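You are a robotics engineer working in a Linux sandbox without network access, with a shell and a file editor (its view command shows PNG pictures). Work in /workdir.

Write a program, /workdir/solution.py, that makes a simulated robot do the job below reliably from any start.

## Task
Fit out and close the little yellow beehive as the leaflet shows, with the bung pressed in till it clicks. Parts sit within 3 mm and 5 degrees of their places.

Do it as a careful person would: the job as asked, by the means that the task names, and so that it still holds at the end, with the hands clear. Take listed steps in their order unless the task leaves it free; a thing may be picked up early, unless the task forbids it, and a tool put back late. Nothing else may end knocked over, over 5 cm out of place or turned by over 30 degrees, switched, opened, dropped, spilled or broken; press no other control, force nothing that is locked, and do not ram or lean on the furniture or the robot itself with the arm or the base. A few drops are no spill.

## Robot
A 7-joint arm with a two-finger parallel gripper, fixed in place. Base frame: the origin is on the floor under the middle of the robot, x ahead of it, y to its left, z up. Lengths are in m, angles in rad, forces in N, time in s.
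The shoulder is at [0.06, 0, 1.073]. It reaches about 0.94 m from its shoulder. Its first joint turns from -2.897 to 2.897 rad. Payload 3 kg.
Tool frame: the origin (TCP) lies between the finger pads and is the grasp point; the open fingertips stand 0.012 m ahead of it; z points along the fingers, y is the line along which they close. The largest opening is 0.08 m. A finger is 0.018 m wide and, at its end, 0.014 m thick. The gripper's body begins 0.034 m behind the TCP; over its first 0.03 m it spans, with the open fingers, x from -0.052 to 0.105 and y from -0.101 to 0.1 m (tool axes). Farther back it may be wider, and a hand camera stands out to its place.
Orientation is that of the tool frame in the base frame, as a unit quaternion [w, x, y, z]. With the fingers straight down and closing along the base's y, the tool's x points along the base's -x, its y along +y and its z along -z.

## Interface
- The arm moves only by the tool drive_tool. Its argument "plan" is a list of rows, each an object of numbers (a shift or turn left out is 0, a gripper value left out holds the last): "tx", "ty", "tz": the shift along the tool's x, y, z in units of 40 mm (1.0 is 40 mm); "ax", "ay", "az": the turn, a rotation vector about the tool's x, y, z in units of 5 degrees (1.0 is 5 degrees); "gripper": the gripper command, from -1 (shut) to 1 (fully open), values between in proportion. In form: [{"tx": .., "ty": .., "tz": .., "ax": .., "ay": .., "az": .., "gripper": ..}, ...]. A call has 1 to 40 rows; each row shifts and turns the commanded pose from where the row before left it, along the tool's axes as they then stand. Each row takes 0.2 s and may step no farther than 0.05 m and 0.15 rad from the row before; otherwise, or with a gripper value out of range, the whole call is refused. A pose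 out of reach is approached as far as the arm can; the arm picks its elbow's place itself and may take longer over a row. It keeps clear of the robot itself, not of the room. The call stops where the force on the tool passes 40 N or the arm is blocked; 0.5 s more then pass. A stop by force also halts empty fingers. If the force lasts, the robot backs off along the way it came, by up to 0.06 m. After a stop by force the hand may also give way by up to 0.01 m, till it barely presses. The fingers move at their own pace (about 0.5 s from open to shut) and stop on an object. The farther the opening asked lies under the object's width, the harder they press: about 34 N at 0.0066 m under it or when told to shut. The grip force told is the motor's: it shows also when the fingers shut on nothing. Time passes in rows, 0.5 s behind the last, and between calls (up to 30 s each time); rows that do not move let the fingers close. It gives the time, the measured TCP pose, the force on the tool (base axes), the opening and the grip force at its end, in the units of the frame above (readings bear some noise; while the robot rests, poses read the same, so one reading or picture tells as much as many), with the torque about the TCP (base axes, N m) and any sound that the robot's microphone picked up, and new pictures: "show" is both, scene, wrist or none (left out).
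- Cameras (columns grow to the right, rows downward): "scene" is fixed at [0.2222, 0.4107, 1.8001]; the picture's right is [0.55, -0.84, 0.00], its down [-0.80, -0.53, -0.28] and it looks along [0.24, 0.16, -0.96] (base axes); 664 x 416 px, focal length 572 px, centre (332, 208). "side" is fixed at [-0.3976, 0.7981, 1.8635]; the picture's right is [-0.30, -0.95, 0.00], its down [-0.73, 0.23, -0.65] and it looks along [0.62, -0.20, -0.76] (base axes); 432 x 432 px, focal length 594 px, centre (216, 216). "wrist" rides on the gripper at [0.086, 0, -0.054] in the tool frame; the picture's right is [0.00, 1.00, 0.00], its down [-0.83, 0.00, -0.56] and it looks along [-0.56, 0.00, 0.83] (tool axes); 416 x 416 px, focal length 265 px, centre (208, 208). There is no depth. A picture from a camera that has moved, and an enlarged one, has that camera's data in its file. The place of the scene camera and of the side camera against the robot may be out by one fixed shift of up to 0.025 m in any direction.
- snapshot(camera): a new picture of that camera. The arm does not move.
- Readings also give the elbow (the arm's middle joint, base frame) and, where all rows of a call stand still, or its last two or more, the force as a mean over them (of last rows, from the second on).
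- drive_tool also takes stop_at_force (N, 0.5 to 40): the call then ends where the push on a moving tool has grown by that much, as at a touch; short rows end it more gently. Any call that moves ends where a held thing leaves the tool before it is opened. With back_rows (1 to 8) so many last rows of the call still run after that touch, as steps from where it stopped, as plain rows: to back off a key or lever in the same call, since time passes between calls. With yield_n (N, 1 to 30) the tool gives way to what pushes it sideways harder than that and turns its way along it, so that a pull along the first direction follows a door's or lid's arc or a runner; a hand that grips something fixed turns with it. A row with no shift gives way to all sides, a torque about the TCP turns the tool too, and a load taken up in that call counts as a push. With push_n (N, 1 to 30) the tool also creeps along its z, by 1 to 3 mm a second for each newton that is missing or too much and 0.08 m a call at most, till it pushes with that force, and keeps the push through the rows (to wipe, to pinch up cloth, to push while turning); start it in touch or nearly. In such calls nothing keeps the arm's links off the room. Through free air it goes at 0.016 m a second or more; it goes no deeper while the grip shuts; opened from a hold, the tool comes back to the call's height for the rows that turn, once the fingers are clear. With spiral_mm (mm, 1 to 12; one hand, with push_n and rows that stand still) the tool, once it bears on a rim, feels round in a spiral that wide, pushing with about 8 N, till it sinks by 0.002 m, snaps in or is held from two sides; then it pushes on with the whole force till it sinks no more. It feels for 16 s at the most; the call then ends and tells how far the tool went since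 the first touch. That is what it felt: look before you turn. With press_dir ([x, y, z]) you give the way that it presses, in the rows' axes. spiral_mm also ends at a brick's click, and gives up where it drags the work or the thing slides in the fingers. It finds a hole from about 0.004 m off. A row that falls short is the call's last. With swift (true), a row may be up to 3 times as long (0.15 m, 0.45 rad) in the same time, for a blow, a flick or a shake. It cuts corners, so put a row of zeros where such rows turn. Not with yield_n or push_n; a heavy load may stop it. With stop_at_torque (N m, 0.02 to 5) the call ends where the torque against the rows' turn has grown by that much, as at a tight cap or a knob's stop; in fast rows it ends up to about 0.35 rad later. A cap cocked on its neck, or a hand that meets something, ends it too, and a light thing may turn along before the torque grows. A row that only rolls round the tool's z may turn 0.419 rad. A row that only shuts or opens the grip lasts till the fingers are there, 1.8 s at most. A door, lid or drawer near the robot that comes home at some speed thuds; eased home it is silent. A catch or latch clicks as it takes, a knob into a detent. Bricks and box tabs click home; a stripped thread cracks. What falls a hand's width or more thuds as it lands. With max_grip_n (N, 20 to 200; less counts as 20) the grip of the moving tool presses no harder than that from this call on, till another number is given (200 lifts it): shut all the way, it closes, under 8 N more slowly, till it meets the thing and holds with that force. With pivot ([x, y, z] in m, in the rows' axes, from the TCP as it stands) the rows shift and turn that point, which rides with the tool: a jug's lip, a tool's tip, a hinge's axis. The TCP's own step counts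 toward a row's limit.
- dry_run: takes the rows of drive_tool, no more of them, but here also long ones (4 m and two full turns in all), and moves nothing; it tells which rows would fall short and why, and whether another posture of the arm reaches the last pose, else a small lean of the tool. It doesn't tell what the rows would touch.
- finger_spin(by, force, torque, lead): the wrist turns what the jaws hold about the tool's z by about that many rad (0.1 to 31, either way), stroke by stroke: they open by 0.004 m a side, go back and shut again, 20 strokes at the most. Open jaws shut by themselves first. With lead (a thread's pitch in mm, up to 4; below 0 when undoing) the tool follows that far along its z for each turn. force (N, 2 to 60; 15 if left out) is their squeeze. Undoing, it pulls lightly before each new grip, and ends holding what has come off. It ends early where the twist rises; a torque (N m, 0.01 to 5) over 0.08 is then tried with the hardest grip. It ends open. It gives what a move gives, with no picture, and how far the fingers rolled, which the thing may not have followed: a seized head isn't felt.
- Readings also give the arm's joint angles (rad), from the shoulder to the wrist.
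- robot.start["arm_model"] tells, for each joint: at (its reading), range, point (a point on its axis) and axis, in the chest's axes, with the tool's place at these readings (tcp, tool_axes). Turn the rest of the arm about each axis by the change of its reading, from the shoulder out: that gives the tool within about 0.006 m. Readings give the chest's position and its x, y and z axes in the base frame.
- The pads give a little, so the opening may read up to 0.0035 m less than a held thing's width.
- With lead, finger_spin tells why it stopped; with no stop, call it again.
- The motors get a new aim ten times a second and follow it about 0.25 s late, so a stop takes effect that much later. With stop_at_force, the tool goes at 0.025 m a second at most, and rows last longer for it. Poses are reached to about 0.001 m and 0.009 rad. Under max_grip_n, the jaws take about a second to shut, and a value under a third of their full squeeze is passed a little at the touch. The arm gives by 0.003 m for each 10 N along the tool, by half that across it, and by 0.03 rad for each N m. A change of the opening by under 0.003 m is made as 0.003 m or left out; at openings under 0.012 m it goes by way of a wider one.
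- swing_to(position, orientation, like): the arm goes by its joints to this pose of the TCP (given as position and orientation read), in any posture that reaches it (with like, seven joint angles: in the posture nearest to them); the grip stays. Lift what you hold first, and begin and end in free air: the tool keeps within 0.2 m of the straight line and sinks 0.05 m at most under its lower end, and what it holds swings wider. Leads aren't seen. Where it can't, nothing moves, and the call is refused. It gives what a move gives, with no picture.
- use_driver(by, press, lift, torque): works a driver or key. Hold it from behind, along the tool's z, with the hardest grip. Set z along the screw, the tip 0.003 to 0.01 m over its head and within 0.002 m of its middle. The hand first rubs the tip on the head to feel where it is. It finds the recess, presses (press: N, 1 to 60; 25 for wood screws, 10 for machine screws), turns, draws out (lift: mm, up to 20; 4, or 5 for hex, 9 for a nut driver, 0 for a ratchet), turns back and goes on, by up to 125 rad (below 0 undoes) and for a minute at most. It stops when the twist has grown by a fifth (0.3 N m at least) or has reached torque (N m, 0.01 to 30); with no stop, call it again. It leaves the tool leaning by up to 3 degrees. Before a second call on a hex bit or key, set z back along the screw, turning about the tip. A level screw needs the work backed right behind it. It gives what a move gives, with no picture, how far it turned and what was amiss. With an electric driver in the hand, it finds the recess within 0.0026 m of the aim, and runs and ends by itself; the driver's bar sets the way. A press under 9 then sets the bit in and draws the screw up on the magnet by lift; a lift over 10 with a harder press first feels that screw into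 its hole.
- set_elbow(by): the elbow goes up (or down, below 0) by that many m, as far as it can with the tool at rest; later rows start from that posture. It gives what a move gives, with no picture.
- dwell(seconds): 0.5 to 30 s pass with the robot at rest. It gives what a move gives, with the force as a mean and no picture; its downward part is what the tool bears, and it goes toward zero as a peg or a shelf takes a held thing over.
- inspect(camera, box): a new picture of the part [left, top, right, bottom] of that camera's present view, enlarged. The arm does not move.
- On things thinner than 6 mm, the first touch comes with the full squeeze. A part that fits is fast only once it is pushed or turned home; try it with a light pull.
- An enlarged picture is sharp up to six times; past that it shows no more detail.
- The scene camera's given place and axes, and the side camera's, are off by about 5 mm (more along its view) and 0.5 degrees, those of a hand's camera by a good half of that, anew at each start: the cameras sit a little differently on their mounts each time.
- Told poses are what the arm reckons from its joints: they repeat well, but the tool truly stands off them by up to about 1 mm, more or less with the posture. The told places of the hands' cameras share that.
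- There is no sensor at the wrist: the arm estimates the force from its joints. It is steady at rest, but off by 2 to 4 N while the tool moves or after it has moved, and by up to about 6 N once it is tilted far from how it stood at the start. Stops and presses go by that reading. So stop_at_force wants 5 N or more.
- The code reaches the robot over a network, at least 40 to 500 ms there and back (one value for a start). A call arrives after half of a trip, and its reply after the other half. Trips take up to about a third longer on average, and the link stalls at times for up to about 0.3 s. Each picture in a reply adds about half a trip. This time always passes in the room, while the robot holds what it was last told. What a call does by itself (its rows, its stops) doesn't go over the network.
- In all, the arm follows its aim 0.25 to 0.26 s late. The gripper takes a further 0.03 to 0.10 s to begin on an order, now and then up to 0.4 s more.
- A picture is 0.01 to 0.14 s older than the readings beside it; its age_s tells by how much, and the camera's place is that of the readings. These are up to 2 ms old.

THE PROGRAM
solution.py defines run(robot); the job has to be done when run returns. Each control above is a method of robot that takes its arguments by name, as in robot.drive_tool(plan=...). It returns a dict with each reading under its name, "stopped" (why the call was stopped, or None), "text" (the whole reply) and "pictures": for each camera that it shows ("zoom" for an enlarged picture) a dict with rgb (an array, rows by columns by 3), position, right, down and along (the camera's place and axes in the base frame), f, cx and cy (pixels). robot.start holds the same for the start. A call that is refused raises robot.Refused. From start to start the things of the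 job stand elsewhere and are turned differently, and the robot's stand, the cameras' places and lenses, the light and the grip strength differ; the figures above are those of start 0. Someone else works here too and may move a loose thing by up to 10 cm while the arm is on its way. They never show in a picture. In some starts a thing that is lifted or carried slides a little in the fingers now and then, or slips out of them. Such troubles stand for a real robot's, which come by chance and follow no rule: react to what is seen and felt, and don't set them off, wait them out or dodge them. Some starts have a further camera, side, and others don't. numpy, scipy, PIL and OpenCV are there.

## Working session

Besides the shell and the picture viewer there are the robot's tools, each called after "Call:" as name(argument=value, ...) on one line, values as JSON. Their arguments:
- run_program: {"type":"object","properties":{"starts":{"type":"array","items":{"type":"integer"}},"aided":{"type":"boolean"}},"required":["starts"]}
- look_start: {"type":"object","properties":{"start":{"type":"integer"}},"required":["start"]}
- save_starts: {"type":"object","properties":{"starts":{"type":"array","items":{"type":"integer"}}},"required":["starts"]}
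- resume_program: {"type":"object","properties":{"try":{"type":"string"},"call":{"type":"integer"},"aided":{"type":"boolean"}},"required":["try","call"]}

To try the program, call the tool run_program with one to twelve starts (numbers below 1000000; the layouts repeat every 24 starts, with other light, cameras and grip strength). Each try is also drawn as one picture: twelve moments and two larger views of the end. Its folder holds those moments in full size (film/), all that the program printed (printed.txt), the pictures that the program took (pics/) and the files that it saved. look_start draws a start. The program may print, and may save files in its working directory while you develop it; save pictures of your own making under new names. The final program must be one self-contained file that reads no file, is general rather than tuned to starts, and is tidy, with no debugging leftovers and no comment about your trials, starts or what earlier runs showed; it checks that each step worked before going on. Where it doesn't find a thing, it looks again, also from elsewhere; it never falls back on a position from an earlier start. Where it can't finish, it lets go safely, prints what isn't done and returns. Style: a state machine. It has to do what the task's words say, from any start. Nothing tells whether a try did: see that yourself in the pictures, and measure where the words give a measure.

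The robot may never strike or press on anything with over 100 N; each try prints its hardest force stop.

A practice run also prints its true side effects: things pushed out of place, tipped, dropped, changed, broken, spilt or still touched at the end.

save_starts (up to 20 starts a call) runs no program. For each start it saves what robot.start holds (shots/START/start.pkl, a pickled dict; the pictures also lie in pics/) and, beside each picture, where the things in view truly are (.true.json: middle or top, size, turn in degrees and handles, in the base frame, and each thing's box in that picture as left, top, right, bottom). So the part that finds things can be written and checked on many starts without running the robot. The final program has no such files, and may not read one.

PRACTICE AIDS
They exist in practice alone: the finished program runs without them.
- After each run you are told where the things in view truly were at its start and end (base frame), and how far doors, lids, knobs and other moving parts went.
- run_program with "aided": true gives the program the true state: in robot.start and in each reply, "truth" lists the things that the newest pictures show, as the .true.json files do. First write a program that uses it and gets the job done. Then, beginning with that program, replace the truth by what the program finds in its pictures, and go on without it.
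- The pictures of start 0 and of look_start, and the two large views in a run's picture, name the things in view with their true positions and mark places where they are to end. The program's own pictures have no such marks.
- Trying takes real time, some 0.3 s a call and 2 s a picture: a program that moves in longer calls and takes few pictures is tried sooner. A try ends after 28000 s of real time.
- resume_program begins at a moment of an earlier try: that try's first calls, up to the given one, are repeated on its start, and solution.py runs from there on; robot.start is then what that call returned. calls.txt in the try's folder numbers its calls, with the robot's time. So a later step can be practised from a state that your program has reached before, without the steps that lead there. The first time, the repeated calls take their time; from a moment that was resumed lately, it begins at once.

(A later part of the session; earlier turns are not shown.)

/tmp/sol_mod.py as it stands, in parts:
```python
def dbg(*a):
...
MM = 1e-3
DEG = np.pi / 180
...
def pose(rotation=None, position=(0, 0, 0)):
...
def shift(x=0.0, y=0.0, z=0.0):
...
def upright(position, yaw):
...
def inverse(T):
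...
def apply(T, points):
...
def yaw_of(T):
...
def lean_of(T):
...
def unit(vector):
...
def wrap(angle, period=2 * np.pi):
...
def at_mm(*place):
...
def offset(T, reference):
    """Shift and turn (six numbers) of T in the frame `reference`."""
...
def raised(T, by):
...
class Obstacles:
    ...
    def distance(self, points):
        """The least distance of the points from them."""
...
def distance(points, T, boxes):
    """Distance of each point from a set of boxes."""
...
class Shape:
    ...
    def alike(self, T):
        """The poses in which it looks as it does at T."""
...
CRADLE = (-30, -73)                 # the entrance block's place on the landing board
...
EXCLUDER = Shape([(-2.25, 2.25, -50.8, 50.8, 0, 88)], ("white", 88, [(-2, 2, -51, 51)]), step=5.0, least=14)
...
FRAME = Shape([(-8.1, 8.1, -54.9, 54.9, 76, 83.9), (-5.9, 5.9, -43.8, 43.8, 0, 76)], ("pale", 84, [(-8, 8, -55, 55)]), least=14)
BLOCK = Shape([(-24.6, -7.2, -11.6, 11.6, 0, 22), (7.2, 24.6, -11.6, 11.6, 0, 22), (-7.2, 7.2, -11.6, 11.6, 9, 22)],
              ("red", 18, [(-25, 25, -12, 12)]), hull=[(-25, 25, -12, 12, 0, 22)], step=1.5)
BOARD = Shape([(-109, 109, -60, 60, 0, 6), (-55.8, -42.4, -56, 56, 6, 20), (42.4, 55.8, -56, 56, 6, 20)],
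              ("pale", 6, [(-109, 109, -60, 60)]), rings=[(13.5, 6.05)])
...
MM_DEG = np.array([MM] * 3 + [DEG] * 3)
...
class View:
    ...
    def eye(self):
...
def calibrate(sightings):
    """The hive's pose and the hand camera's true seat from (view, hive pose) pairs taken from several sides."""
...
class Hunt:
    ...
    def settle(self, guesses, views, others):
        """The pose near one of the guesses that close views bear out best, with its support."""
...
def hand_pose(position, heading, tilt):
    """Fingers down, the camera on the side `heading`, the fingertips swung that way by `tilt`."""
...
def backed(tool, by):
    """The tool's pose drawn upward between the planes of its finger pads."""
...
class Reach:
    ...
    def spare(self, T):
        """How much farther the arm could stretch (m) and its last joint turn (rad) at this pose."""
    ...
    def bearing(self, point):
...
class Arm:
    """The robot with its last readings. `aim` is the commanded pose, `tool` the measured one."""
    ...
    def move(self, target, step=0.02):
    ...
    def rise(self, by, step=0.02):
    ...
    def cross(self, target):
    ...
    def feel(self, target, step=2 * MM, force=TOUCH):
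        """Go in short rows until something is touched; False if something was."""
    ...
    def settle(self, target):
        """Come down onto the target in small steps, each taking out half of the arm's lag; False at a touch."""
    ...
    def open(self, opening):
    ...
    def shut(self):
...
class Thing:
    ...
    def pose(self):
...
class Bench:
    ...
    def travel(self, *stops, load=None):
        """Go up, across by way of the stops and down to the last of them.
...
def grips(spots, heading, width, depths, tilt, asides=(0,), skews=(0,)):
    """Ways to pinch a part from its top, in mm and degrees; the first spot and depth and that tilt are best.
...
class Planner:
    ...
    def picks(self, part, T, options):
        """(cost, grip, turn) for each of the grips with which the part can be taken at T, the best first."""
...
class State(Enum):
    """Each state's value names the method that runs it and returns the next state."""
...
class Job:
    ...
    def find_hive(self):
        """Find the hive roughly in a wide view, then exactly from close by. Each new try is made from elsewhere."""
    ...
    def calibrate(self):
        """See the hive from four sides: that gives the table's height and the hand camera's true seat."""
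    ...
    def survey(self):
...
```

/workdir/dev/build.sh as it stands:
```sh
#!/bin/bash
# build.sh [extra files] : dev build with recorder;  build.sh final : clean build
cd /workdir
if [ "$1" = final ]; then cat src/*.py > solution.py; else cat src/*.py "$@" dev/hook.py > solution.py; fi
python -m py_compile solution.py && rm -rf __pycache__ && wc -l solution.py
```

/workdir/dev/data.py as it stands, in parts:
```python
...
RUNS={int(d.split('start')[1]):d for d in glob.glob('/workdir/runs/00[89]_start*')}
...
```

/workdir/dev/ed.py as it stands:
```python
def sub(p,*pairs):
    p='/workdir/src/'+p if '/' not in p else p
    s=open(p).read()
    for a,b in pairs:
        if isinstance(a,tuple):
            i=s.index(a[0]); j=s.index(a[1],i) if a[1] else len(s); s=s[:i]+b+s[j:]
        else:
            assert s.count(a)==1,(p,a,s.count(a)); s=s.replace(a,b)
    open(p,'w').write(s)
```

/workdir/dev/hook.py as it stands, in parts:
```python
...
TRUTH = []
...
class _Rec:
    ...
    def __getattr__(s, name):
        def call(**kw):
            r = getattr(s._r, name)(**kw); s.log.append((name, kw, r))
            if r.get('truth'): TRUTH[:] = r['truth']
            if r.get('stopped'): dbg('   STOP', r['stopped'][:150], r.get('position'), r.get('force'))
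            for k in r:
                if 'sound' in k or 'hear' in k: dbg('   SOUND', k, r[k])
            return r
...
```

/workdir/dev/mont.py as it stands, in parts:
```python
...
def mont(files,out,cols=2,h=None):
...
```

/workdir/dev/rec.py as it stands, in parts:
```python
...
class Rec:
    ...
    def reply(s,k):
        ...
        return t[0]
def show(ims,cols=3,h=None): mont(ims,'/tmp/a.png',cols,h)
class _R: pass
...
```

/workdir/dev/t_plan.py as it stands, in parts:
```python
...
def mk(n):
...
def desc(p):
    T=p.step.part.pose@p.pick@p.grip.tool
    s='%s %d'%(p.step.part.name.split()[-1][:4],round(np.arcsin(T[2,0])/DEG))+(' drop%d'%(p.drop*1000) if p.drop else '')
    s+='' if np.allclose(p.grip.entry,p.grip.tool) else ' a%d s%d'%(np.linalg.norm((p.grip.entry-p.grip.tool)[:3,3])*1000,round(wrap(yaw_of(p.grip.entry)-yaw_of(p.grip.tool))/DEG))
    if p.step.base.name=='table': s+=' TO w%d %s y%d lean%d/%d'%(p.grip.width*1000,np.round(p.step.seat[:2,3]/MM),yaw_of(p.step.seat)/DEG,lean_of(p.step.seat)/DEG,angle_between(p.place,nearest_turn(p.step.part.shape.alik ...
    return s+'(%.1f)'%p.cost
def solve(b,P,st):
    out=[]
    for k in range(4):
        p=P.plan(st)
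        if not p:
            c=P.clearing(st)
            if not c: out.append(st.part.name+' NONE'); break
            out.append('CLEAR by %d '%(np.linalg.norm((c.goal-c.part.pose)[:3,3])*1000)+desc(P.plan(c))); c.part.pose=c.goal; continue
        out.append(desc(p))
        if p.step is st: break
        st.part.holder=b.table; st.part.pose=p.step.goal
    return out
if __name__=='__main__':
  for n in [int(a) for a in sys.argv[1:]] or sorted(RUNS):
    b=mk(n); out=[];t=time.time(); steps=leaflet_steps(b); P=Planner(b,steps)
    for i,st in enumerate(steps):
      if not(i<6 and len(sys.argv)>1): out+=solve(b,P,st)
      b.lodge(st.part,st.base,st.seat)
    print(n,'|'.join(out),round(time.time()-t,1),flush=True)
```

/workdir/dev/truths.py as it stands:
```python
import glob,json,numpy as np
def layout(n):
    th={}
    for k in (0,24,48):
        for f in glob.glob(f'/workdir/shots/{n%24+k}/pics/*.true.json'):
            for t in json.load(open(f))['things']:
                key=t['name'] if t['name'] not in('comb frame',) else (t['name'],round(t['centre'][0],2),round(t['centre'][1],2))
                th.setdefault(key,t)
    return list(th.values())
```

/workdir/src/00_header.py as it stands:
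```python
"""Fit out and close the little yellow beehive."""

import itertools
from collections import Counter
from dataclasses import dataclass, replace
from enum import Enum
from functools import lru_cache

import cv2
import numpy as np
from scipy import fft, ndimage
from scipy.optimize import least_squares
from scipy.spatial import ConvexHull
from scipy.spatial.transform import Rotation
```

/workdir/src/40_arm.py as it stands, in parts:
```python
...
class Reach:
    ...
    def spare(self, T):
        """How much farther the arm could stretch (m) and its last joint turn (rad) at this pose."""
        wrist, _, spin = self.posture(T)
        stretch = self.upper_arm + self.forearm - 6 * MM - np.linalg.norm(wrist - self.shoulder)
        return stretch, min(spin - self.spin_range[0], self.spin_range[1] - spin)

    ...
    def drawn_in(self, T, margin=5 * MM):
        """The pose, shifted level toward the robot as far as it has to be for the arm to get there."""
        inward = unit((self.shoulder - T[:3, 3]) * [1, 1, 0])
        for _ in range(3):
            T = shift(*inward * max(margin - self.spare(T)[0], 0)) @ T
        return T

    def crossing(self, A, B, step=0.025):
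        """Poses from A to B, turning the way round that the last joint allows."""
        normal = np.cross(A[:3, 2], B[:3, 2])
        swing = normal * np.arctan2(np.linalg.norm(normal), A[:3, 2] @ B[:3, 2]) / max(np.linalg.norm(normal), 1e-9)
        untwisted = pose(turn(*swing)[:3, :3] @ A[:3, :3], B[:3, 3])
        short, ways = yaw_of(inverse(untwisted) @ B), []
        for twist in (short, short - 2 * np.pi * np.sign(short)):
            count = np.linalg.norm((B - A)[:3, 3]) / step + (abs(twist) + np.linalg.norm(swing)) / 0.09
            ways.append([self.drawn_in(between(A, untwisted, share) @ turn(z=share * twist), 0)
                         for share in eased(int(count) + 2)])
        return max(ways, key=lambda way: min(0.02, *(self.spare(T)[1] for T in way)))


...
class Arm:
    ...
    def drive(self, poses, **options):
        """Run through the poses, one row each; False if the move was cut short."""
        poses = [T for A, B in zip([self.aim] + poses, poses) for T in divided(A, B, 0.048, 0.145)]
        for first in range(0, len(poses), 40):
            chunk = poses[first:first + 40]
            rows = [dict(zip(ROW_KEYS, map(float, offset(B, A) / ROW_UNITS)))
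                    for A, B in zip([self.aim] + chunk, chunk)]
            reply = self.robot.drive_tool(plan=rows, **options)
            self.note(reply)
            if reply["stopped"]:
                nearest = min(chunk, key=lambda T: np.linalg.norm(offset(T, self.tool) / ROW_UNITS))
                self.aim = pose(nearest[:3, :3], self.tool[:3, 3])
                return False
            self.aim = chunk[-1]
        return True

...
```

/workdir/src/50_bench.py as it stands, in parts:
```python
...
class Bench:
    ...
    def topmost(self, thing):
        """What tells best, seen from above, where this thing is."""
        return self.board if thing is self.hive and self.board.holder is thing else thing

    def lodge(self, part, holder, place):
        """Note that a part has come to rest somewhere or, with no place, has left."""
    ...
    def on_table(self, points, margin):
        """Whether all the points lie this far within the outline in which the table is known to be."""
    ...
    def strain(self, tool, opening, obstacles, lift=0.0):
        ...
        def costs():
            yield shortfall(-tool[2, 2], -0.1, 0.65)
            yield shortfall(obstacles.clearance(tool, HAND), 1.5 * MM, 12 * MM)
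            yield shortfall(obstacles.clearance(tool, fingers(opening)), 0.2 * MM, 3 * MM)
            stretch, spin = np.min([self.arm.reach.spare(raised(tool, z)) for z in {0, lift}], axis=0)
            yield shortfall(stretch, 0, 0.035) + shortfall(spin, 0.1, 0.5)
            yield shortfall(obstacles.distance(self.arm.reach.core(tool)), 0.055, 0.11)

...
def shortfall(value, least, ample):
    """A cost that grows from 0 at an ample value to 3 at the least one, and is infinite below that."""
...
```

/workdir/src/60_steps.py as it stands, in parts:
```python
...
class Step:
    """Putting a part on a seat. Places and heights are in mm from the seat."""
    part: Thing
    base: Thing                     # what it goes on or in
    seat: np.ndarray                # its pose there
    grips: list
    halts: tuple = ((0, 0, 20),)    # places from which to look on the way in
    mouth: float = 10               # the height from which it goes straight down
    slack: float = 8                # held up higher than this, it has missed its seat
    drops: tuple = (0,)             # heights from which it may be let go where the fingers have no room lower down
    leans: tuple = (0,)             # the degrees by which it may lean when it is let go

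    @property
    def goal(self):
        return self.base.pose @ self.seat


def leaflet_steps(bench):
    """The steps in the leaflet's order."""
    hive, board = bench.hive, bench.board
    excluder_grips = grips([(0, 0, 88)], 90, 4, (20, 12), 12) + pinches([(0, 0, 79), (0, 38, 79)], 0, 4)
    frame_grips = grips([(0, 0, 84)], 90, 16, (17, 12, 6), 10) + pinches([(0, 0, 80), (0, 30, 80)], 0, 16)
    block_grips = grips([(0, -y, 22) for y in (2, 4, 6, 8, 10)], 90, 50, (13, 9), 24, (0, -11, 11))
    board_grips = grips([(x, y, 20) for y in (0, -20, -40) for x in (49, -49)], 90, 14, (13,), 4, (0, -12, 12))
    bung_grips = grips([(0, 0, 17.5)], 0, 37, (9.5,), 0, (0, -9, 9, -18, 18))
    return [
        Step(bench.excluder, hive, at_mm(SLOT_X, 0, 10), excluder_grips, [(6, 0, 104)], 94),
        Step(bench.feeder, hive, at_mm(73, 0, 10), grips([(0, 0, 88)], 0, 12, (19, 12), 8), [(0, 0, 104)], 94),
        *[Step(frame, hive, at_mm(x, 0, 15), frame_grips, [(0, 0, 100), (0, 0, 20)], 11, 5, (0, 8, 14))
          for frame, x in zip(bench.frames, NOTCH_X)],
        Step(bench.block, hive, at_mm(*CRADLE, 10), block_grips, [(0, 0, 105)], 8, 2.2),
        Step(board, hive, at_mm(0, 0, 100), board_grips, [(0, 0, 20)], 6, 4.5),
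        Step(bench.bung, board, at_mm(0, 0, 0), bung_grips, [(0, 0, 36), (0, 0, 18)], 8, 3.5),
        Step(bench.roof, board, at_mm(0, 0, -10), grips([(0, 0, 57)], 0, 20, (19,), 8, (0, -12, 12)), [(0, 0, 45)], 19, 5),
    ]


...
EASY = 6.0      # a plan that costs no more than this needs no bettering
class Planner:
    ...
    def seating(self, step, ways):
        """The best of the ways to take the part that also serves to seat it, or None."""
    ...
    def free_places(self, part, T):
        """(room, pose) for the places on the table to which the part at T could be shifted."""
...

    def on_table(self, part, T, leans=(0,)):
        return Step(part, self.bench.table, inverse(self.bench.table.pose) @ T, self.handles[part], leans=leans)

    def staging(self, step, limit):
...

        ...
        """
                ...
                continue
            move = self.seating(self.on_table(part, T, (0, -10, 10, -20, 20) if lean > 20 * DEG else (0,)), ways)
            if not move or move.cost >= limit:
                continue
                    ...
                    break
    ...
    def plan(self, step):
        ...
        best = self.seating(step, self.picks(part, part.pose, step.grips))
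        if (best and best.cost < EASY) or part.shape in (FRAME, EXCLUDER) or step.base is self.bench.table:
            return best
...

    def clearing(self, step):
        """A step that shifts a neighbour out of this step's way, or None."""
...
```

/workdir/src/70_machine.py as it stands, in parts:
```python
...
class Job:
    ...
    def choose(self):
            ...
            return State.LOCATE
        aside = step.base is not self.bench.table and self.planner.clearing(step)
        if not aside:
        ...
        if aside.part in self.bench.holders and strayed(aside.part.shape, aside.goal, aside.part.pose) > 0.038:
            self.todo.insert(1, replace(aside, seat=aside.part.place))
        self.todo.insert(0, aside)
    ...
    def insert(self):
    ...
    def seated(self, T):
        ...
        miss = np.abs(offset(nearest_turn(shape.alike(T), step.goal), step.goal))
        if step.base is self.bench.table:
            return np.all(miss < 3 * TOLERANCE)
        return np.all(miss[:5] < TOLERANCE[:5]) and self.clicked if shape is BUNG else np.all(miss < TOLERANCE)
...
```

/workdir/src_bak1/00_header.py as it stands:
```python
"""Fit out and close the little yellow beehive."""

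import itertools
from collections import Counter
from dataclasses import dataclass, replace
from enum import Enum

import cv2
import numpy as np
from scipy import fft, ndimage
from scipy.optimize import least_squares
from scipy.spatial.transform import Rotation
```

```bash
cd /workdir/dev; cat data.py; ls ../shots; time python t_why.py; ls ../shots/5/pics ../shots/30/pics
```

```text
from load import *
from truths import layout
from PIL import Image
RUNS={int(d.split('start')[1]):d for d in glob.glob('/workdir/runs/00[89]_start*')}
def pic(f):
    p=json.load(open(f[:-4]+'.json')); p['rgb']=np.array(Image.open(f).convert('RGB')); return p
def views(n,mount=np.eye(4)):
    fs=sorted(glob.glob(RUNS[n]+'/pics/*.png'))
    lens=pose(np.array([[0,1,0],[-.829,0,-.56],[-.56,0,.829]]).T,(0.087,0,-0.0547))
    out=[View(pic(f),mount) for f in fs if ('wrist' in f or 'zoom' in f) and '000_' not in f]
    for v in out: v.cover=[(v.told@inverse(lens),fingers(0.08))]
    return out,[View(pic(f)) for f in fs if 'scene' in f]
HIVES={9:([0.549,0.337],-45),11:([0.479,0.549],-45)}
def truth(n):
    th={}
    for t in layout(n): th.setdefault(t['name'],t)
    if n%24 in HIVES: th['mating hive body']=dict(centre=HIVES[n%24][0],yaw=HIVES[n%24][1])
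    out={k:upright((*t['centre'][:2],0.74),t['yaw']*DEG) for k,t in th.items()}
    out['mating hive body']=out['mating hive body']@shift(y=0.018)
    fr=[t for t in layout(n) if t['name']=='comb frame']
    out.setdefault('frame holder',upright((*np.mean([t['centre'][:2] for t in fr],0),0.74),fr[0]['yaw']*DEG))
    out.setdefault('excluder holder',out['queen excluder'])
    return out
0
1
10
11
2
24
25
26
27
28
29
3
30
31
32
33
34
35
4
48
49
5
50
51
52
53
54
55
6
7
8
9
(50.0, 'tilt', 48, 'a', 1, 's', 16, array([-6.4,  0.4, 22.1, -7.7,  0.7]), -6)
(50.0, 'tilt', 44, 'a', 1, 's', 16, array([-9.1, -3.9, 23.3, -7.7,  0.3]), -9)
(50.0, 'tilt', 48, 'a', 1, 's', 16, array([-10.7,   0.1,  18.5,  -8.8,   0.9]), -11)
(50.0, 'tilt', 48, 'a', 1, 's', 16, array([-10.7,   0.1,  18.5,  -8.8,   0.9]), -11)
(50.0, 'tilt', 40, 'a', 1, 's', 16, array([-12.5,  -7.8,  25.3, -10.9,  -0.1]), -13)
(50.0, 'tilt', 48, 'a', 1, 's', 8, array([ -0.1,  -2.8,   9.5, -13.1,   1.5]), 0)
(50.0, 'tilt', 44, 'a', 1, 's', 16, array([-13.4,  -4.2,  20. , -12.3,   0.9]), -13)
(50.0, 'tilt', 44, 'a', 1, 's', 16, array([-13.4,  -4.2,  20. , -12.3,   0.9]), -13)

(50.0, 'tilt', 48, 'a', 2, 's', 24, array([ 6.3, 29.3, 36. ,  8.3,  6.8]), 6)
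(50.0, 'tilt', 44, 'a', 2, 's', 24, array([ 5.6, 28.1, 51.7, 13. ,  6.8]), 6)
(50.0, 'tilt', 44, 'a', 1, 's', 16, array([ 5.4,  7.1, 39.9, 13. ,  6.8]), 5)
(50.0, 'tilt', 40, 'a', 2, 's', 24, array([ 3.4, 27.2, 66.7, 17.7,  6.8]), 3)
(50.0, 'tilt', 40, 'a', 1, 's', 16, array([ 3.1,  9.9, 58. , 17.7,  6.8]), 3)
(50.0, 'tilt', 48, 'a', 1, 's', 16, array([ 6.2,  3.1, 21.4,  8.3,  6.8]), 6)
(50.0, 'tilt', 48, 'a', 2, 's', 24, array([ 2. , 29.5, 36. ,  8.3,  6.8]), 2)
(50.0, 'tilt', 48, 'a', 2, 's', 24, array([ 2. , 29.5, 36. ,  8.3,  6.8]), 2)
--
(24.0, 'tilt', 8, 'a', 1, 's', 40, array([-4. , 60.5, 56.1, -5.7,  6.8]), -4)
(24.0, 'tilt', -8, 'a', 1, 's', 40, array([-8. , 77.2, 56.1, -7.8,  6.8]), -8)
(24.0, 'tilt', -8, 'a', 1, 's', 40, array([-6. , 76.6, 56.1, -9.1,  6.8]), -6)
(24.0, 'tilt', -8, 'a', 1, 's', 40, array([ -4. ,  75.8,  56.1, -10.3,   6.8]), -4)
(24.0, 'tilt', 8, 'a', 1, 's', 40, array([ -2.2,  61.2,  56.2, -11.4,   6.8]), -2)
(24.0, 'tilt', -12, 'a', 1, 's', 40, array([  2. ,  74.9,  47.6, -11.5,   6.8]), 2)
(50.0, 'tilt', -16, 'a', 1, 's', 24, array([ 12.7, 156.4,  47.1, -11.9,   6.8]), 13)
(50.0, 'tilt', -16, 'a', 1, 's', 24, array([ 12.7, 156.4,  47.1, -11.9,   6.8]), 13)

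(24.0, 'tilt', 36, 'a', 2, 's', 40, array([  8.2,  19.3, 104. ,  22.3,   6.8]), 8)
(24.0, 'tilt', 40, 'a', 3, 's', 40, array([ 9.3, 22.5, 95.6, 17.7,  6.8]), 9)
(24.0, 'tilt', 48, 'a', 3, 's', 40, array([10. , 28.8, 78.2,  8.3,  6.8]), 10)
(50.0, 'tilt', 44, 'a', 2, 's', 24, array([46.7, 11.5, 75.5, 12.2,  6.8]), 47)
(50.0, 'tilt', 44, 'a', 2, 's', 24, array([46.7, 11.5, 75.5, 12.2,  6.8]), 47)
(50.0, 'tilt', 44, 'a', 2, 's', 24, array([50.8, 12.4, 76.7, 13. ,  6.8]), 51)
(24.0, 'tilt', 48, 'a', 3, 's', 40, array([ 7. , 28.5, 77.5,  8.3,  6.8]), 7)
(50.0, 'tilt', 48, 'a', 1, 's', 16, array([57.1, 13.7, 67.3,  8.3,  6.8]), 57)
--
../shots/30/pics:
000_scene.json
000_scene.png
000_scene.true.json
000_side.json
000_side.png
000_side.true.json
000_wrist.json
000_wrist.png
000_wrist.true.json

../shots/5/pics:
000_scene.json
000_scene.png
000_scene.true.json
000_side.json
000_side.png
000_side.true.json
000_wrist.json
000_wrist.png
000_wrist.true.json
real	0m13.101s
user	0m12.814s
sys	0m0.049s
```

```bash
cd /workdir/dev; cat > topmap.py <<'E'
from t_plan import *
def topmap(b,title='',extra=(),S=420,k=330):
    im=np.full((S,S,3),255,np.uint8); H=inverse(b.hive.pose)
    def px(p): q=apply(H,p); return np.int32(np.c_[S/2+q[:,0]*k,S*.42-q[:,1]*k])
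    for t in b.things:
        if t.pose is None: continue
        for box in t.shape.hull:
            c=apply(t.pose,list(itertools.product(*box.T))); cv2.polylines(im,[cv2.convexHull(px(c))],True,(200,0,0) if t is b.block else (0,0,0),1)
    sh=b.arm.reach.shoulder; cv2.circle(im,px(sh[None])[0].tolist(),6,(0,0,255),-1); cv2.line(im,px(sh[None])[0].tolist(),px(b.block.pose[None,:3,3])[0].tolist(),(150,150,255),1)
    for pts,col in extra: cv2.polylines(im,[px(pts)],True,col,1)
    cv2.putText(im,title,(5,15),0,.5,(0,0,0)); return im
if __name__=='__main__':
    ims=[]
    for n in sorted(RUNS,key=lambda n:n%24):
        b=mk(n); ims.append(topmap(b,'%d block %.0f'%(n%24,1000*np.linalg.norm((b.block.pose[:3,3]-b.arm.reach.shoulder)[:2]))))
    mont(ims,'/tmp/a.png',4)
E
python topmap.py
```

```text
(no output)
```

View /tmp/a.png

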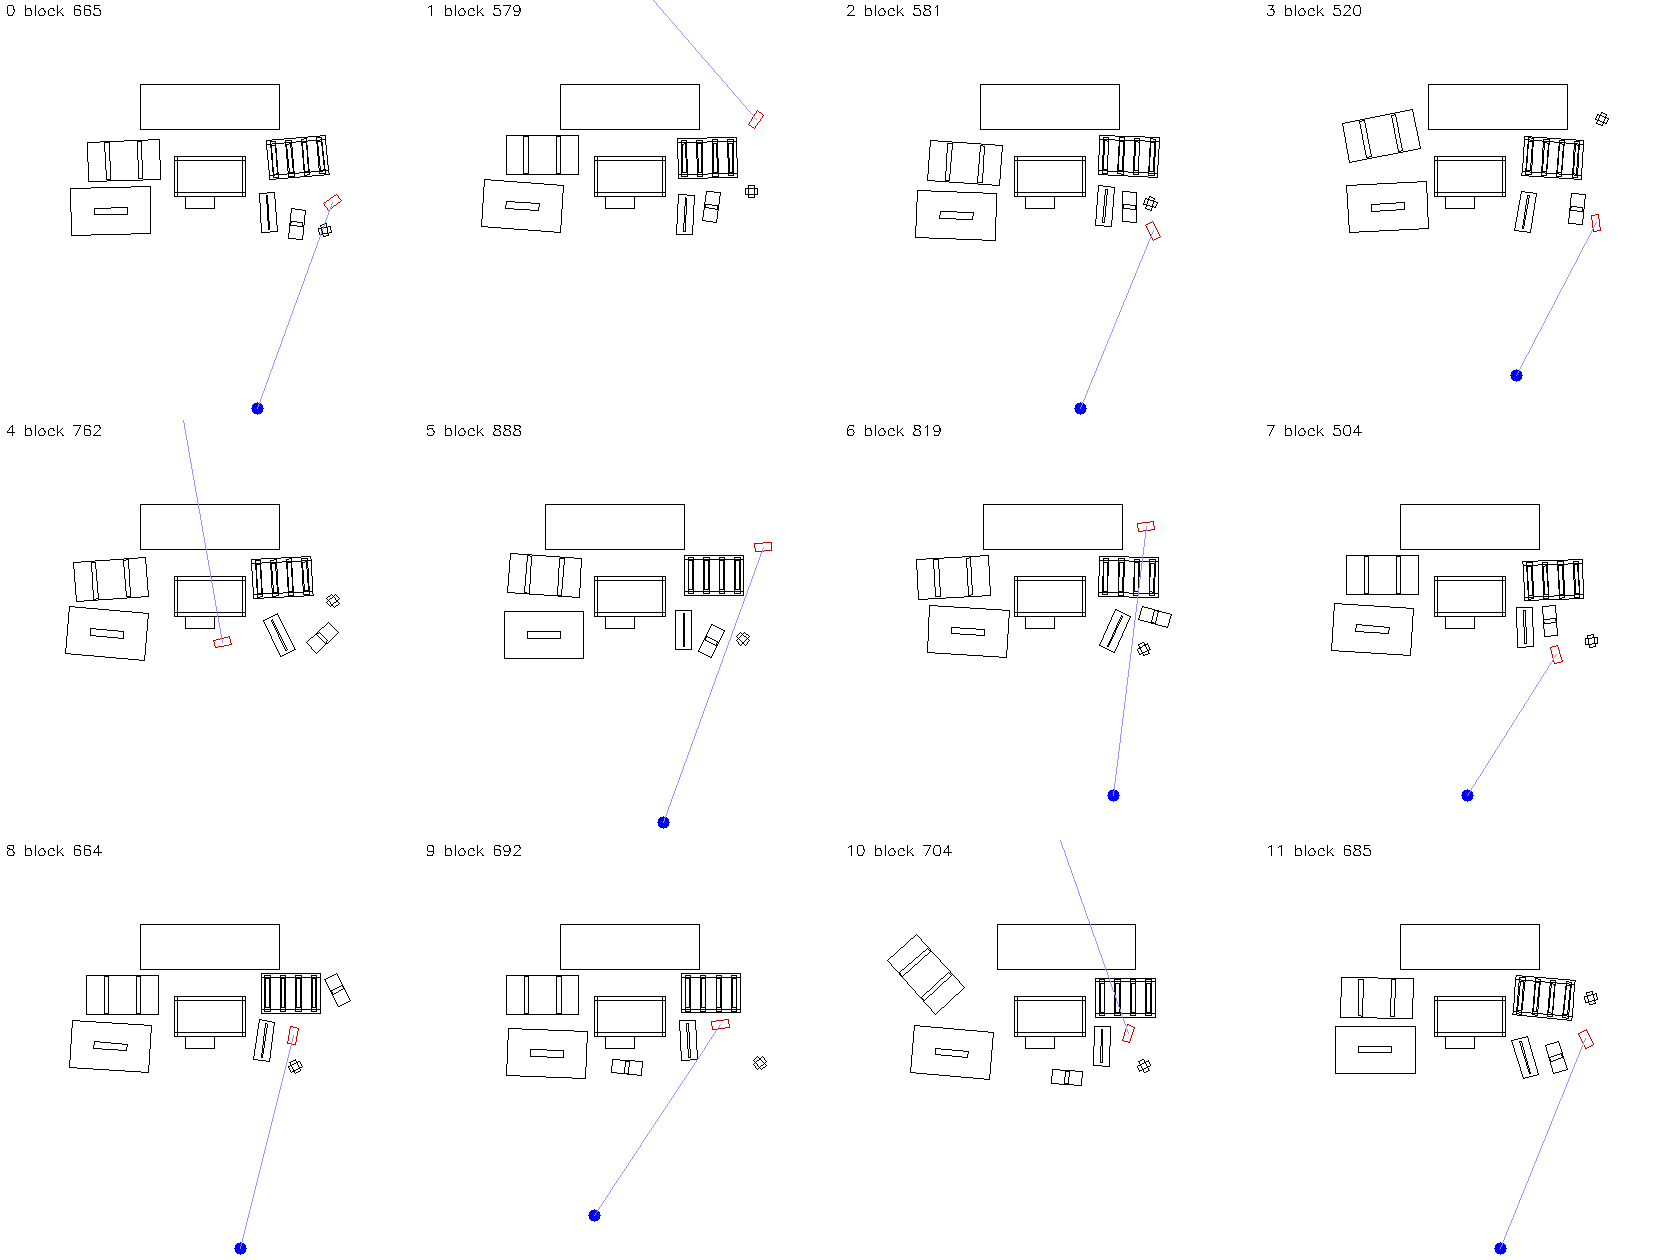

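View /workdir/shots/5/pics/000_scene.png

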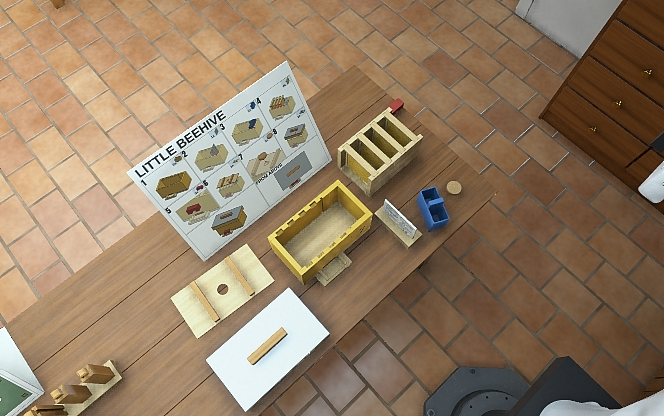

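View /workdir/shots/30/pics/000_scene.png

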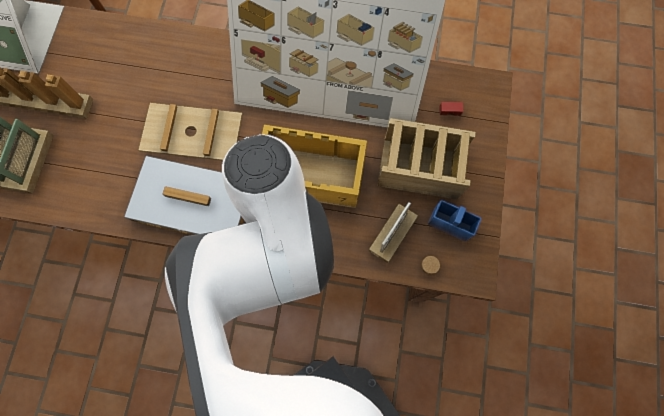

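```bash
cd /workdir/dev; cat > /tmp/x1.py <<'E'


def run(robot):
    arm = Arm(robot)
    def tb():
        robot.snapshot(camera='wrist')
        t = [t for t in TRUTH if t['name'] == 'entrance block'][0]
        return upright((*t['centre'][:2], 0.74), t['yaw'] * DEG), t
    t = [t for t in TRUTH if t['name'] == 'entrance block'][0]
    B = upright((*t['centre'][:2], 0.74), t['yaw'] * DEG)
    arm.cross(hand_pose(B[:3, 3] + [0, 0, 0.2], arm.reach.bearing(B[:3, 3]), 0))
    for heading, width, skew, tilt in ((0, 24, 20, 0), (0, 24, -40, 0), (90, 50, 8, 20), (90, 50, -16, 20), (90, 50, 24, 40), (0, 24, 30, 30)):
        B, t = tb()
        g = [g for g in grips([(0, 0, 22)], heading, width, (15,), tilt, (0,), (skew,))]
        g = min(g, key=lambda g: g.cost)
        E = max((B @ s @ g.entry for s in BLOCK.alike(np.eye(4))), key=lambda T: min(arm.reach.spare(T)[1], 0.3) - 0.05 * abs(wrap(yaw_of(T) - arm.reach.bearing(T[:3, 3]))))
        arm.cross(raised(E, 0.16)); arm.open(g.wide); arm.move(backed(E, 0.03))
        ok = arm.settle(E); arm.shut(); w = arm.width
        arm.rise(0.03); B2, t2 = tb()
        dbg(heading, width, skew, tilt, ok, 'w', w / MM, arm.width / MM, 'turned', wrap(yaw_of(B2) - yaw_of(B), np.pi) / DEG, 'tilt', t2['tilt'], t2['centre'])
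        arm.feel(raised(arm.aim, -0.031)); arm.open(g.wide); arm.rise(0.14)
E
./build.sh /tmp/x1.py
```

```text
1992 solution.py
```

Call:
run_program(starts=[3], aided=true)

```text
start 3: the program crashed; ended at 43 s after 17 calls; force stops 1, the hardest at 40 N; side effects: mh feeder is still touched; picture: runs/021_start3/film.png
truly, at the start (base frame, m): comb frame middle [0.557, 0.442, 0.797], turned -49.0 degrees; comb frame middle [0.587, 0.407, 0.797], turned -49.0 degrees; comb frame middle [0.618, 0.371, 0.797], turned -49.0 degrees; comb frame middle [0.649, 0.336, 0.797], turned -49.0 degrees; queen excluder middle [0.427, 0.332, 0.789], turned -54.0 degrees; bee feeder middle [0.545, 0.228, 0.784], turned -51.0 degrees; entrance block middle [0.556, 0.157, 0.751], turned 52.0 degrees; crown board middle [0.282, 0.803, 0.75], turned -34.0 degrees; hive roof middle [0.144, 0.637, 0.768], turned -42.0 degrees; feed hole bung middle [0.791, 0.367, 0.749], turned 115.0 degrees
truly, at the end (base frame, m): comb frame middle [0.557, 0.442, 0.797], turned -49.0 degrees; comb frame middle [0.587, 0.407, 0.797], turned -49.0 degrees; comb frame middle [0.618, 0.371, 0.797], turned -49.0 degrees; comb frame middle [0.649, 0.336, 0.797], turned -49.0 degrees; queen excluder middle [0.427, 0.332, 0.789], turned -54.0 degrees; bee feeder middle [0.544, 0.229, 0.784], turned -51.0 degrees; entrance block middle [0.557, 0.159, 0.751], turned 72.0 degrees; crown board middle [0.282, 0.803, 0.75], turned -34.0 degrees; hive roof middle [0.144, 0.637, 0.768], turned -42.0 degrees; feed hole bung middle [0.791, 0.367, 0.749], turned 115.0 degrees; excluder holder middle [0.429, 0.331, 0.751], turned -54.0 degrees; frame holder middle [0.603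, 0.389, 0.79], turned -49.0 degrees; mating hive body middle [0.373, 0.514, 0.79], turned -45.0 degrees
Traceback (most recent call last):
  File "solution.py", line 1984, in run
    _run(REC)
    ~~~~^^^^^
  File "solution.py", line 1947, in run
    arm.cross(raised(E, 0.16)); arm.open(g.wide); arm.move(backed(E, 0.03))
                                                  ~~~~~~~~^^^^^^^^^^^^^^^^^
  File "solution.py", line 930, in move
    self.fly([between(self.aim, target, share) for share in eased(count)])
    ~~~~~~~~^^^^^^^^^^^^^^^^^^^^^^^^^^^^^^^^^^^^^^^^^^^^^^^^^^^^^^^^^^^^^^
  File "solution.py", line 924, in fly
    raise Blocked
<run_path>.Blocked
```

```bash
cd /workdir/dev; head -c 600 ../runs/021_start3/log.txt; cat > /tmp/x1.py <<'E'


def run(robot):
    job = Job(robot); arm, bench = job.arm, job.bench
    job.visits[State.FIND_HIVE] += 1
    job.find_hive(); job.calibrate(); job.survey()
    def tb():
        robot.snapshot(camera='wrist')
        t = [t for t in TRUTH if t['name'] == 'entrance block'][0]
        return upright((*t['centre'][:2], 0.74), t['yaw'] * DEG), t
    part = bench.block
    for n, (heading, width, skew, tilt) in enumerate(((0, 24, 10, 0), (0, 24, -40, 0), (90, 50, 8, 20), (90, 50, -16, 20), (90, 50, 24, 40), (90, 50, 16, 44), (0, 24, 30, 30))):
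        ways = job.planner.picks(part, part.pose, grips([(0, 0, 22)], heading, width, (15,), tilt, (0,), (skew, -skew)))
        if not ways: dbg('none', n); continue
        _, g, spin = ways[0]; B = part.pose
        E = B @ spin @ g.entry
        arm.open(g.wide); bench.travel(backed(E, 0.03))
        ok = arm.settle(E); arm.shut(); w = arm.width
        arm.rise(0.03); B2, t2 = tb()
        dbg(heading, width, skew, 'tilt', np.arcsin(E[2, 0]) / DEG, ok, 'w', w / MM, arm.width / MM, 'turned', wrap(yaw_of(B2) - yaw_of(B), np.pi) / DEG, 'tilt', t2['tilt'], t2['centre'])
        if n == 0: bench.travel(shift(*(apply(bench.hive.pose, (0.05, -0.165, 0)) - B[:3, 3])) @ raised(E, 0.03))
        arm.feel(raised(arm.aim, -0.031)); arm.open(g.wide); arm.rise(0.14); part.pose = tb()[0]
E
./build.sh /tmp/x1.py
```

```text
[7]    STOP stopped in row 9: the force on the tool changed by as much as was asked; the commanded pose now lies on the row's line, as far along as the tool got [0.5561, 0.1574, 0.7712] [0.9, -1.8, -0.2]
[10] 0 24 20 0 False w 23.000 23.000 turned 20.000 tilt 1 [0.557, 0.159, 0.781]
[17]    STOP stopped in row 7: the force on the tool passed its limit at 40 N (the readings are from after the stop); the commanded pose is now the measured one [0.5568, 0.1592, 0.8178] [1.0, -1.5, 3.0]
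[17] EXC Traceback (most recent call last):
  File "solution.py", line 1984, in run
    _run(REC)
    ~~~~^^^^^
 1993 solution.py
```

Call:
run_program(starts=[27], aided=true)

```text
start 27: the program ran to its end; ended at 98 s after 43 calls; force stops 0; side effects: mh block on the floor; picture: runs/022_start27/film.png
truly, at the start (base frame, m): comb frame middle [0.556, 0.442, 0.797], turned -49.0 degrees; comb frame middle [0.587, 0.407, 0.797], turned -49.0 degrees; comb frame middle [0.618, 0.371, 0.797], turned -49.0 degrees; comb frame middle [0.649, 0.336, 0.797], turned -49.0 degrees; queen excluder middle [0.427, 0.332, 0.789], turned -54.0 degrees; bee feeder middle [0.545, 0.228, 0.784], turned -51.0 degrees; entrance block middle [0.556, 0.157, 0.751], turned 52.0 degrees; crown board middle [0.282, 0.803, 0.75], turned -34.0 degrees; hive roof middle [0.144, 0.637, 0.768], turned -42.0 degrees; feed hole bung middle [0.791, 0.368, 0.749], turned 115.0 degrees
truly, at the end (base frame, m): comb frame middle [0.556, 0.442, 0.797], turned -49.0 degrees; comb frame middle [0.587, 0.407, 0.797], turned -49.0 degrees; comb frame middle [0.618, 0.371, 0.797], turned -49.0 degrees; comb frame middle [0.649, 0.336, 0.797], turned -49.0 degrees; queen excluder middle [0.427, 0.332, 0.789], turned -54.0 degrees; bee feeder middle [0.545, 0.228, 0.784], turned -51.0 degrees; entrance block middle [0.397, 0.33, 0.011], turned 15.0 degrees; crown board middle [0.282, 0.803, 0.75], turned -34.0 degrees; hive roof middle [0.144, 0.637, 0.768], turned -42.0 degrees; feed hole bung middle [0.791, 0.368, 0.749], turned 115.0 degrees; mating hive body middle [0.373, 0.514, 0.79], turned -45.0 degrees; excluder holder middle [0.429, 0.331, 0.751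], turned -54.0 degrees; frame holder middle [0.603, 0.389, 0.79], turned -49.0 degrees
```

```bash
cd /workdir/dev; grep "tilt\|none\|STOP\|EXC" ../runs/022_start27/log.txt | cut -c1-200
```

```text
[35] 0 24 10 tilt 40.000 True w 24.000 24.000 turned 10.090 tilt 0 [0.556, 0.156, 0.781]
[42] none 1
[42] none 2
[42] none 3
[42] none 4
[42] none 5
[42] none 6
```

```bash
cd /workdir/dev; sed -i '/if n == 0: bench.travel/d; s/((0, 24, 10, 0), (0, 24, -40, 0),/((0, 24, -40, 0),/' /tmp/x1.py; ./build.sh /tmp/x1.py
```

```text
1992 solution.py
```

Call:
run_program(starts=[25], aided=true)

```text
start 25: the program ran to its end; ended at 120 s after 60 calls; force stops 0; side effects: none; picture: runs/023_start25/film.png
truly, at the start (base frame, m): comb frame middle [0.344, 0.506, 0.797], turned 136.0 degrees; comb frame middle [0.31, 0.539, 0.797], turned 136.0 degrees; comb frame middle [0.276, 0.571, 0.797], turned 136.0 degrees; comb frame middle [0.242, 0.604, 0.797], turned 136.0 degrees; queen excluder middle [0.463, 0.627, 0.789], turned 132.0 degrees; bee feeder middle [0.389, 0.668, 0.784], turned 127.0 degrees; entrance block middle [0.106, 0.577, 0.751], turned 10.0 degrees; crown board middle [0.64, 0.195, 0.75], turned 135.0 degrees; hive roof middle [0.792, 0.261, 0.768], turned 131.0 degrees; feed hole bung middle [0.271, 0.721, 0.749], turned 46.0 degrees; beehive leaflet middle [0.33, 0.259, 0.873], turned 135.0 degrees; frame holder middle [0.293, 0.555, 0.79], turned 136.0 degrees; mating hive body middle [0.511, 0.441, 0.79], turned 135.0 degrees
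truly, at the end (base frame, m): comb frame middle [0.344, 0.506, 0.797], turned 136.0 degrees; comb frame middle [0.31, 0.539, 0.797], turned 136.0 degrees; comb frame middle [0.276, 0.571, 0.797], turned 136.0 degrees; comb frame middle [0.242, 0.604, 0.797], turned 136.0 degrees; queen excluder middle [0.463, 0.627, 0.789], turned 132.0 degrees; bee feeder middle [0.389, 0.668, 0.784], turned 127.0 degrees; entrance block middle [0.115, 0.572, 0.751], turned -58.0 degrees; crown board middle [0.64, 0.195, 0.75], turned 135.0 degrees; hive roof middle [0.792, 0.261, 0.768], turned 131.0 degrees; feed hole bung middle [0.271, 0.721, 0.749], turned 46.0 degrees; frame holder middle [0.293, 0.555, 0.79], turned 136.0 degrees; excluder holder middle [0.462, 0.629, 0.751], turned 132.0 degrees; beehive leaflet middle [0.33, 0.259, 0.873], turned 135.0 degrees; mating hive body middle [0.511, 0.441, 0.79], turned 135.0 degrees
```

```bash
cd /workdir/dev; grep "tilt\|none\|STOP\|EXC" ../runs/023_start25/log.txt | cut -c1-200
```

```text
[35] 0 24 -40 tilt 40.000 True w 23.700 23.700 turned -38.727 tilt 0 [0.115, 0.571, 0.781]
[39] none 1
[39] none 2
[39] none 3
[39] none 4
[55] 0 24 30 tilt 44.000 True w 23.700 23.700 turned -30.000 tilt 0 [0.115, 0.573, 0.781]
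```

```bash
cd /workdir/dev; cp -r ../src ../src_bak2; cat > /tmp/e.py <<'E'
from ed import sub
sub('40_arm.py',
('''        """The pose, shifted level toward the robot as far as it has to be for the arm to get there."""
        inward = unit((self.shoulder - T[:3, 3]) * [1, 1, 0])
        for _ in range(3):
            T = shift(*inward * max(margin - self.spare(T)[0], 0)) @ T
        return T
''','''        """The pose, shifted level toward the robot, or away from it, as far as the arm needs to get there."""
        inward = unit((self.shoulder - T[:3, 3]) * [1, 1, 0])
        for _ in range(3):
            stretch, fold, _ = self.spare(T)
            T = shift(*inward * (max(margin - stretch, 0) - max(margin - fold, 0))) @ T
        return T
'''),
('''        """How much farther the arm could stretch (m) and its last joint turn (rad) at this pose."""''',
 '''        """How much farther the arm could stretch and fold (m) and its last joint turn (rad) at this pose."""'''),
('''        return stretch, min(spin''','''        fold = (wrist - self.shoulder)[:2] @ unit((T[:3, 3] - self.shoulder)[:2]) - 0.21
        return stretch, fold, min(spin'''),
('self.spare(T)[1] for T in way','self.spare(T)[2] for T in way'),
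('''            if reply["stopped"]:
                nearest''','''            if "out of reach" in reply["text"] and np.abs(offset(chunk[-1], self.tool) / MM_DEG).max() > 3:
                self.aim = self.tool
                return False
            if reply["stopped"]:
                nearest'''),
('''        for first in range(0, len(poses), 40):
            chunk = poses[first:first + 40]''','''        for begin in range(0, len(poses), 40):
            chunk = poses[begin:begin + 40]'''),
)
sub('50_bench.py',
('''            stretch, spin = np.min(''','''            stretch, fold, spin = np.min('''),
('''shortfall(stretch, 0, 0.035) + shortfall(spin''','''shortfall(stretch, 0, 0.035) + shortfall(fold, 0, 0.07) + shortfall(spin'''),
('''        return self.board if thing is self.hive and self.board.holder is thing else thing''',
 '''        return next((cover for cover in (self.board, self.rack) if cover.holder is thing), thing)'''),
)
sub('60_steps.py',
('''when it is let go

    @property
    def goal''','''when it is let go
    aside: bool = False             # whether it only moves the part about, to make room or to take it better

    @property
    def goal'''),
('block_grips, [(0, 0, 105)], 8, 2.2)','block_grips, [(0, -4, 105)], 8, 2.2)'),
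('at_mm(*CRADLE, 10)','at_mm(CRADLE[0], CRADLE[1] + 0.3, 10)'),
('''    def on_table(self, part, T, leans=(0,)):
        return Step(part, self.bench.table, inverse(self.bench.table.pose) @ T, self.handles[part], leans=leans)
''','''    def set_down(self, part, T, base=None, leans=(0,)):
        base = base or self.bench.table
        return Step(part, base, inverse(base.pose) @ T, self.handles[part], leans=leans, aside=True)
'''),
('self.on_table(part, T, (0, -10','self.set_down(part, T, leans=(0, -10'),
('(FRAME, EXCLUDER) or step.base is self.bench.table:','(FRAME, EXCLUDER) or step.aside:'),
(('    def clearing(self, step):',None),'''    def parking(self, thing):
        """Steps that set a thing aside: on the table, the nearest first, and last on the crown board's battens."""
        bench, board = self.bench, self.bench.board
        places = sorted((T for _, T in self.free_places(thing, thing.pose)),
                        key=lambda T: np.linalg.norm((T - thing.pose)[:3, 3]))
        steps = [self.set_down(thing, T) for T in places[1:60]]
        if thing is bench.rack and board.holder is bench.table and board.pose is not None:
            steps.append(self.set_down(thing, pose(thing.pose[:3, :3], apply(board.pose, (0, 0, BOARD.high[2]))), board))
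        return steps

    def clearing(self, step):
        """A step that moves a neighbour out of this step's way, or None."""
        bench, part = self.bench, step.part

        def cost_with(thing, T, limit=np.inf):
            home, thing.place = thing.place, None if T is None else inverse(bench.table.pose) @ T
            ways = self.picks(part, part.pose, self.handles[part])
            plan = ways and ways[0][0] < limit and self.plan(step)
            thing.place = home
            return plan.cost if plan else np.inf

        neighbours = [thing for thing in bench.loose if thing.holder is bench.table and thing is not part.root
                      and thing.pose is not None and lean_of(thing.pose) < 5 * DEG]
        for thing in sorted(neighbours, key=lambda t: distance(part.pose[None, :3, 3], t.pose, t.shape.hull)[0])[:2]:
            limit = max(cost_with(thing, None) + 2, EASY)
            ways = self.picks(thing, thing.pose, self.handles[thing]) if np.isfinite(limit) else []
            for aside in self.parking(thing) if ways else ():
                if self.seating(aside, ways) and cost_with(thing, aside.goal, limit) < limit:
                    return aside
        return None
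'''),
)
sub('70_machine.py',
('aside = step.base is not self.bench.table and self.planner.clearing(step)','aside = not step.aside and self.planner.clearing(step)'),
('self.todo.insert(1, replace(aside, seat=aside.part.place))','self.todo.insert(1, self.planner.set_down(aside.part, aside.part.pose))'),
('''        if step.base is self.bench.table:
            return np.all(miss < 3''','''        if step.aside:
            return np.all(miss < 3'''),
)
sub('/workdir/dev/t_plan.py',("c.part.pose=c.goal; continue","b.lodge(c.part,c.base,c.seat); continue"),("if p.step.base.name=='table':","if p.step.aside:"))
sub('/workdir/dev/t_why.py',("st,sp=","st,_,sp="))
sub('/workdir/dev/hook.py',("            for k in r:\n","            if name == 'drive_tool' and 'out of reach' in r['text']: dbg('   UNREACHED!', r.get('out of reach, approached as far as the arm can', '')[:100])\n            for k in r:\n"))
E
python - < /tmp/e.py; sed -i 's/    b.extent=c.min.*/    b.extent=ConvexHull(c[:,:2]).equations/' rec.py; time python t_plan.py 5 30
```

```text
5 CLEAR by 514 hold 24 TO w12 [-0.  0.] y4 lean0/0(2.2)|bloc 48 a1 s-24 TO w50 [275.  50.] y0 lean0/0(6.4)|bloc 48(1.9)|crown board NONE|bung NONE|roof NONE 242.3
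30 CLEAR by 532 hold 28 TO w12 [-0.  0.] y-3 lean0/0(4.6)|bloc 44 a1 s24 TO w50 [225.  50.] y0 lean0/0(3.1)|bloc 24(1.5)|crown board NONE|bung NONE|roof NONE 228.2
real	7m51.635s
user	7m39.724s
sys	0m0.199s
```

```bash
cd /workdir/dev; cat > /tmp/e.py <<'E'
from ed import sub
sub('60_steps.py',
(('    def clearing(self, step):',None),'''    @contextmanager
    def supposing(self, thing, T):
        """For the time being, take a thing on the table to be at T or, with None, gone."""
        home, thing.place = thing.place, None if T is None else inverse(self.bench.table.pose) @ T
        yield
        thing.place = home

    def clearing(self, step):
        """A step that moves a neighbour out of this step's way, or None."""
        bench, part = self.bench, step.part
        neighbours = [thing for thing in bench.loose if thing.holder is bench.table and thing is not part.root
                      and thing.pose is not None and lean_of(thing.pose) < 5 * DEG]
        for thing in sorted(neighbours, key=lambda t: distance(part.pose[None, :3, 3], t.pose, t.shape.hull)[0])[:2]:
            with self.supposing(thing, None):
                ideal = self.plan(step)
                options = [grip for _, grip, _ in self.picks(part, part.pose, self.handles[part])]
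            ways = self.picks(thing, thing.pose, self.handles[thing]) if ideal else []
            for aside in self.parking(thing) if ways else ():
                limit = max(ideal.cost + 2, EASY)
                with self.supposing(thing, aside.goal):
                    plan = any(cost < limit for cost, _, _ in self.picks(part, part.pose, options)) and self.plan(step)
                if plan and plan.cost < limit and self.seating(aside, ways):
                    return aside
        return None
'''))
sub('00_header.py',("from dataclasses","from contextlib import contextmanager\nfrom dataclasses"))
sub('/workdir/dev/t_plan.py',("      b.lodge(st.part,st.base,st.seat)\n","      b.lodge(st.part,st.base,st.seat); b.lodge(b.rack,b.table,home)\n"),("P=Planner(b,steps)\n","P=Planner(b,steps); home=b.rack.place\n"))
E
python - < /tmp/e.py; (time python t_plan.py 5 30) 2>&1 | grep -v "^$\|user\|sys"; ./build.sh
```

```text
5 CLEAR by 514 hold 24 TO w12 [-0.  0.] y4 lean0/0(2.2)|bloc 48 a1 s-24 TO w50 [275.  50.] y0 lean0/0(6.4)|bloc 48(1.9)|boar 12 a11 s0(2.0)|bung 0(0.4)|roof 8(0.4) 20.4
30 CLEAR by 532 hold 28 TO w12 [-0.  0.] y-3 lean0/0(4.6)|bloc 44 a1 s24 TO w50 [225.  50.] y0 lean0/0(3.1)|bloc 24(1.5)|boar 12(0.2)|bung 0(0.4)|roof 8(0.5) 11.4
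real	0m32.702s
1990 solution.py
```

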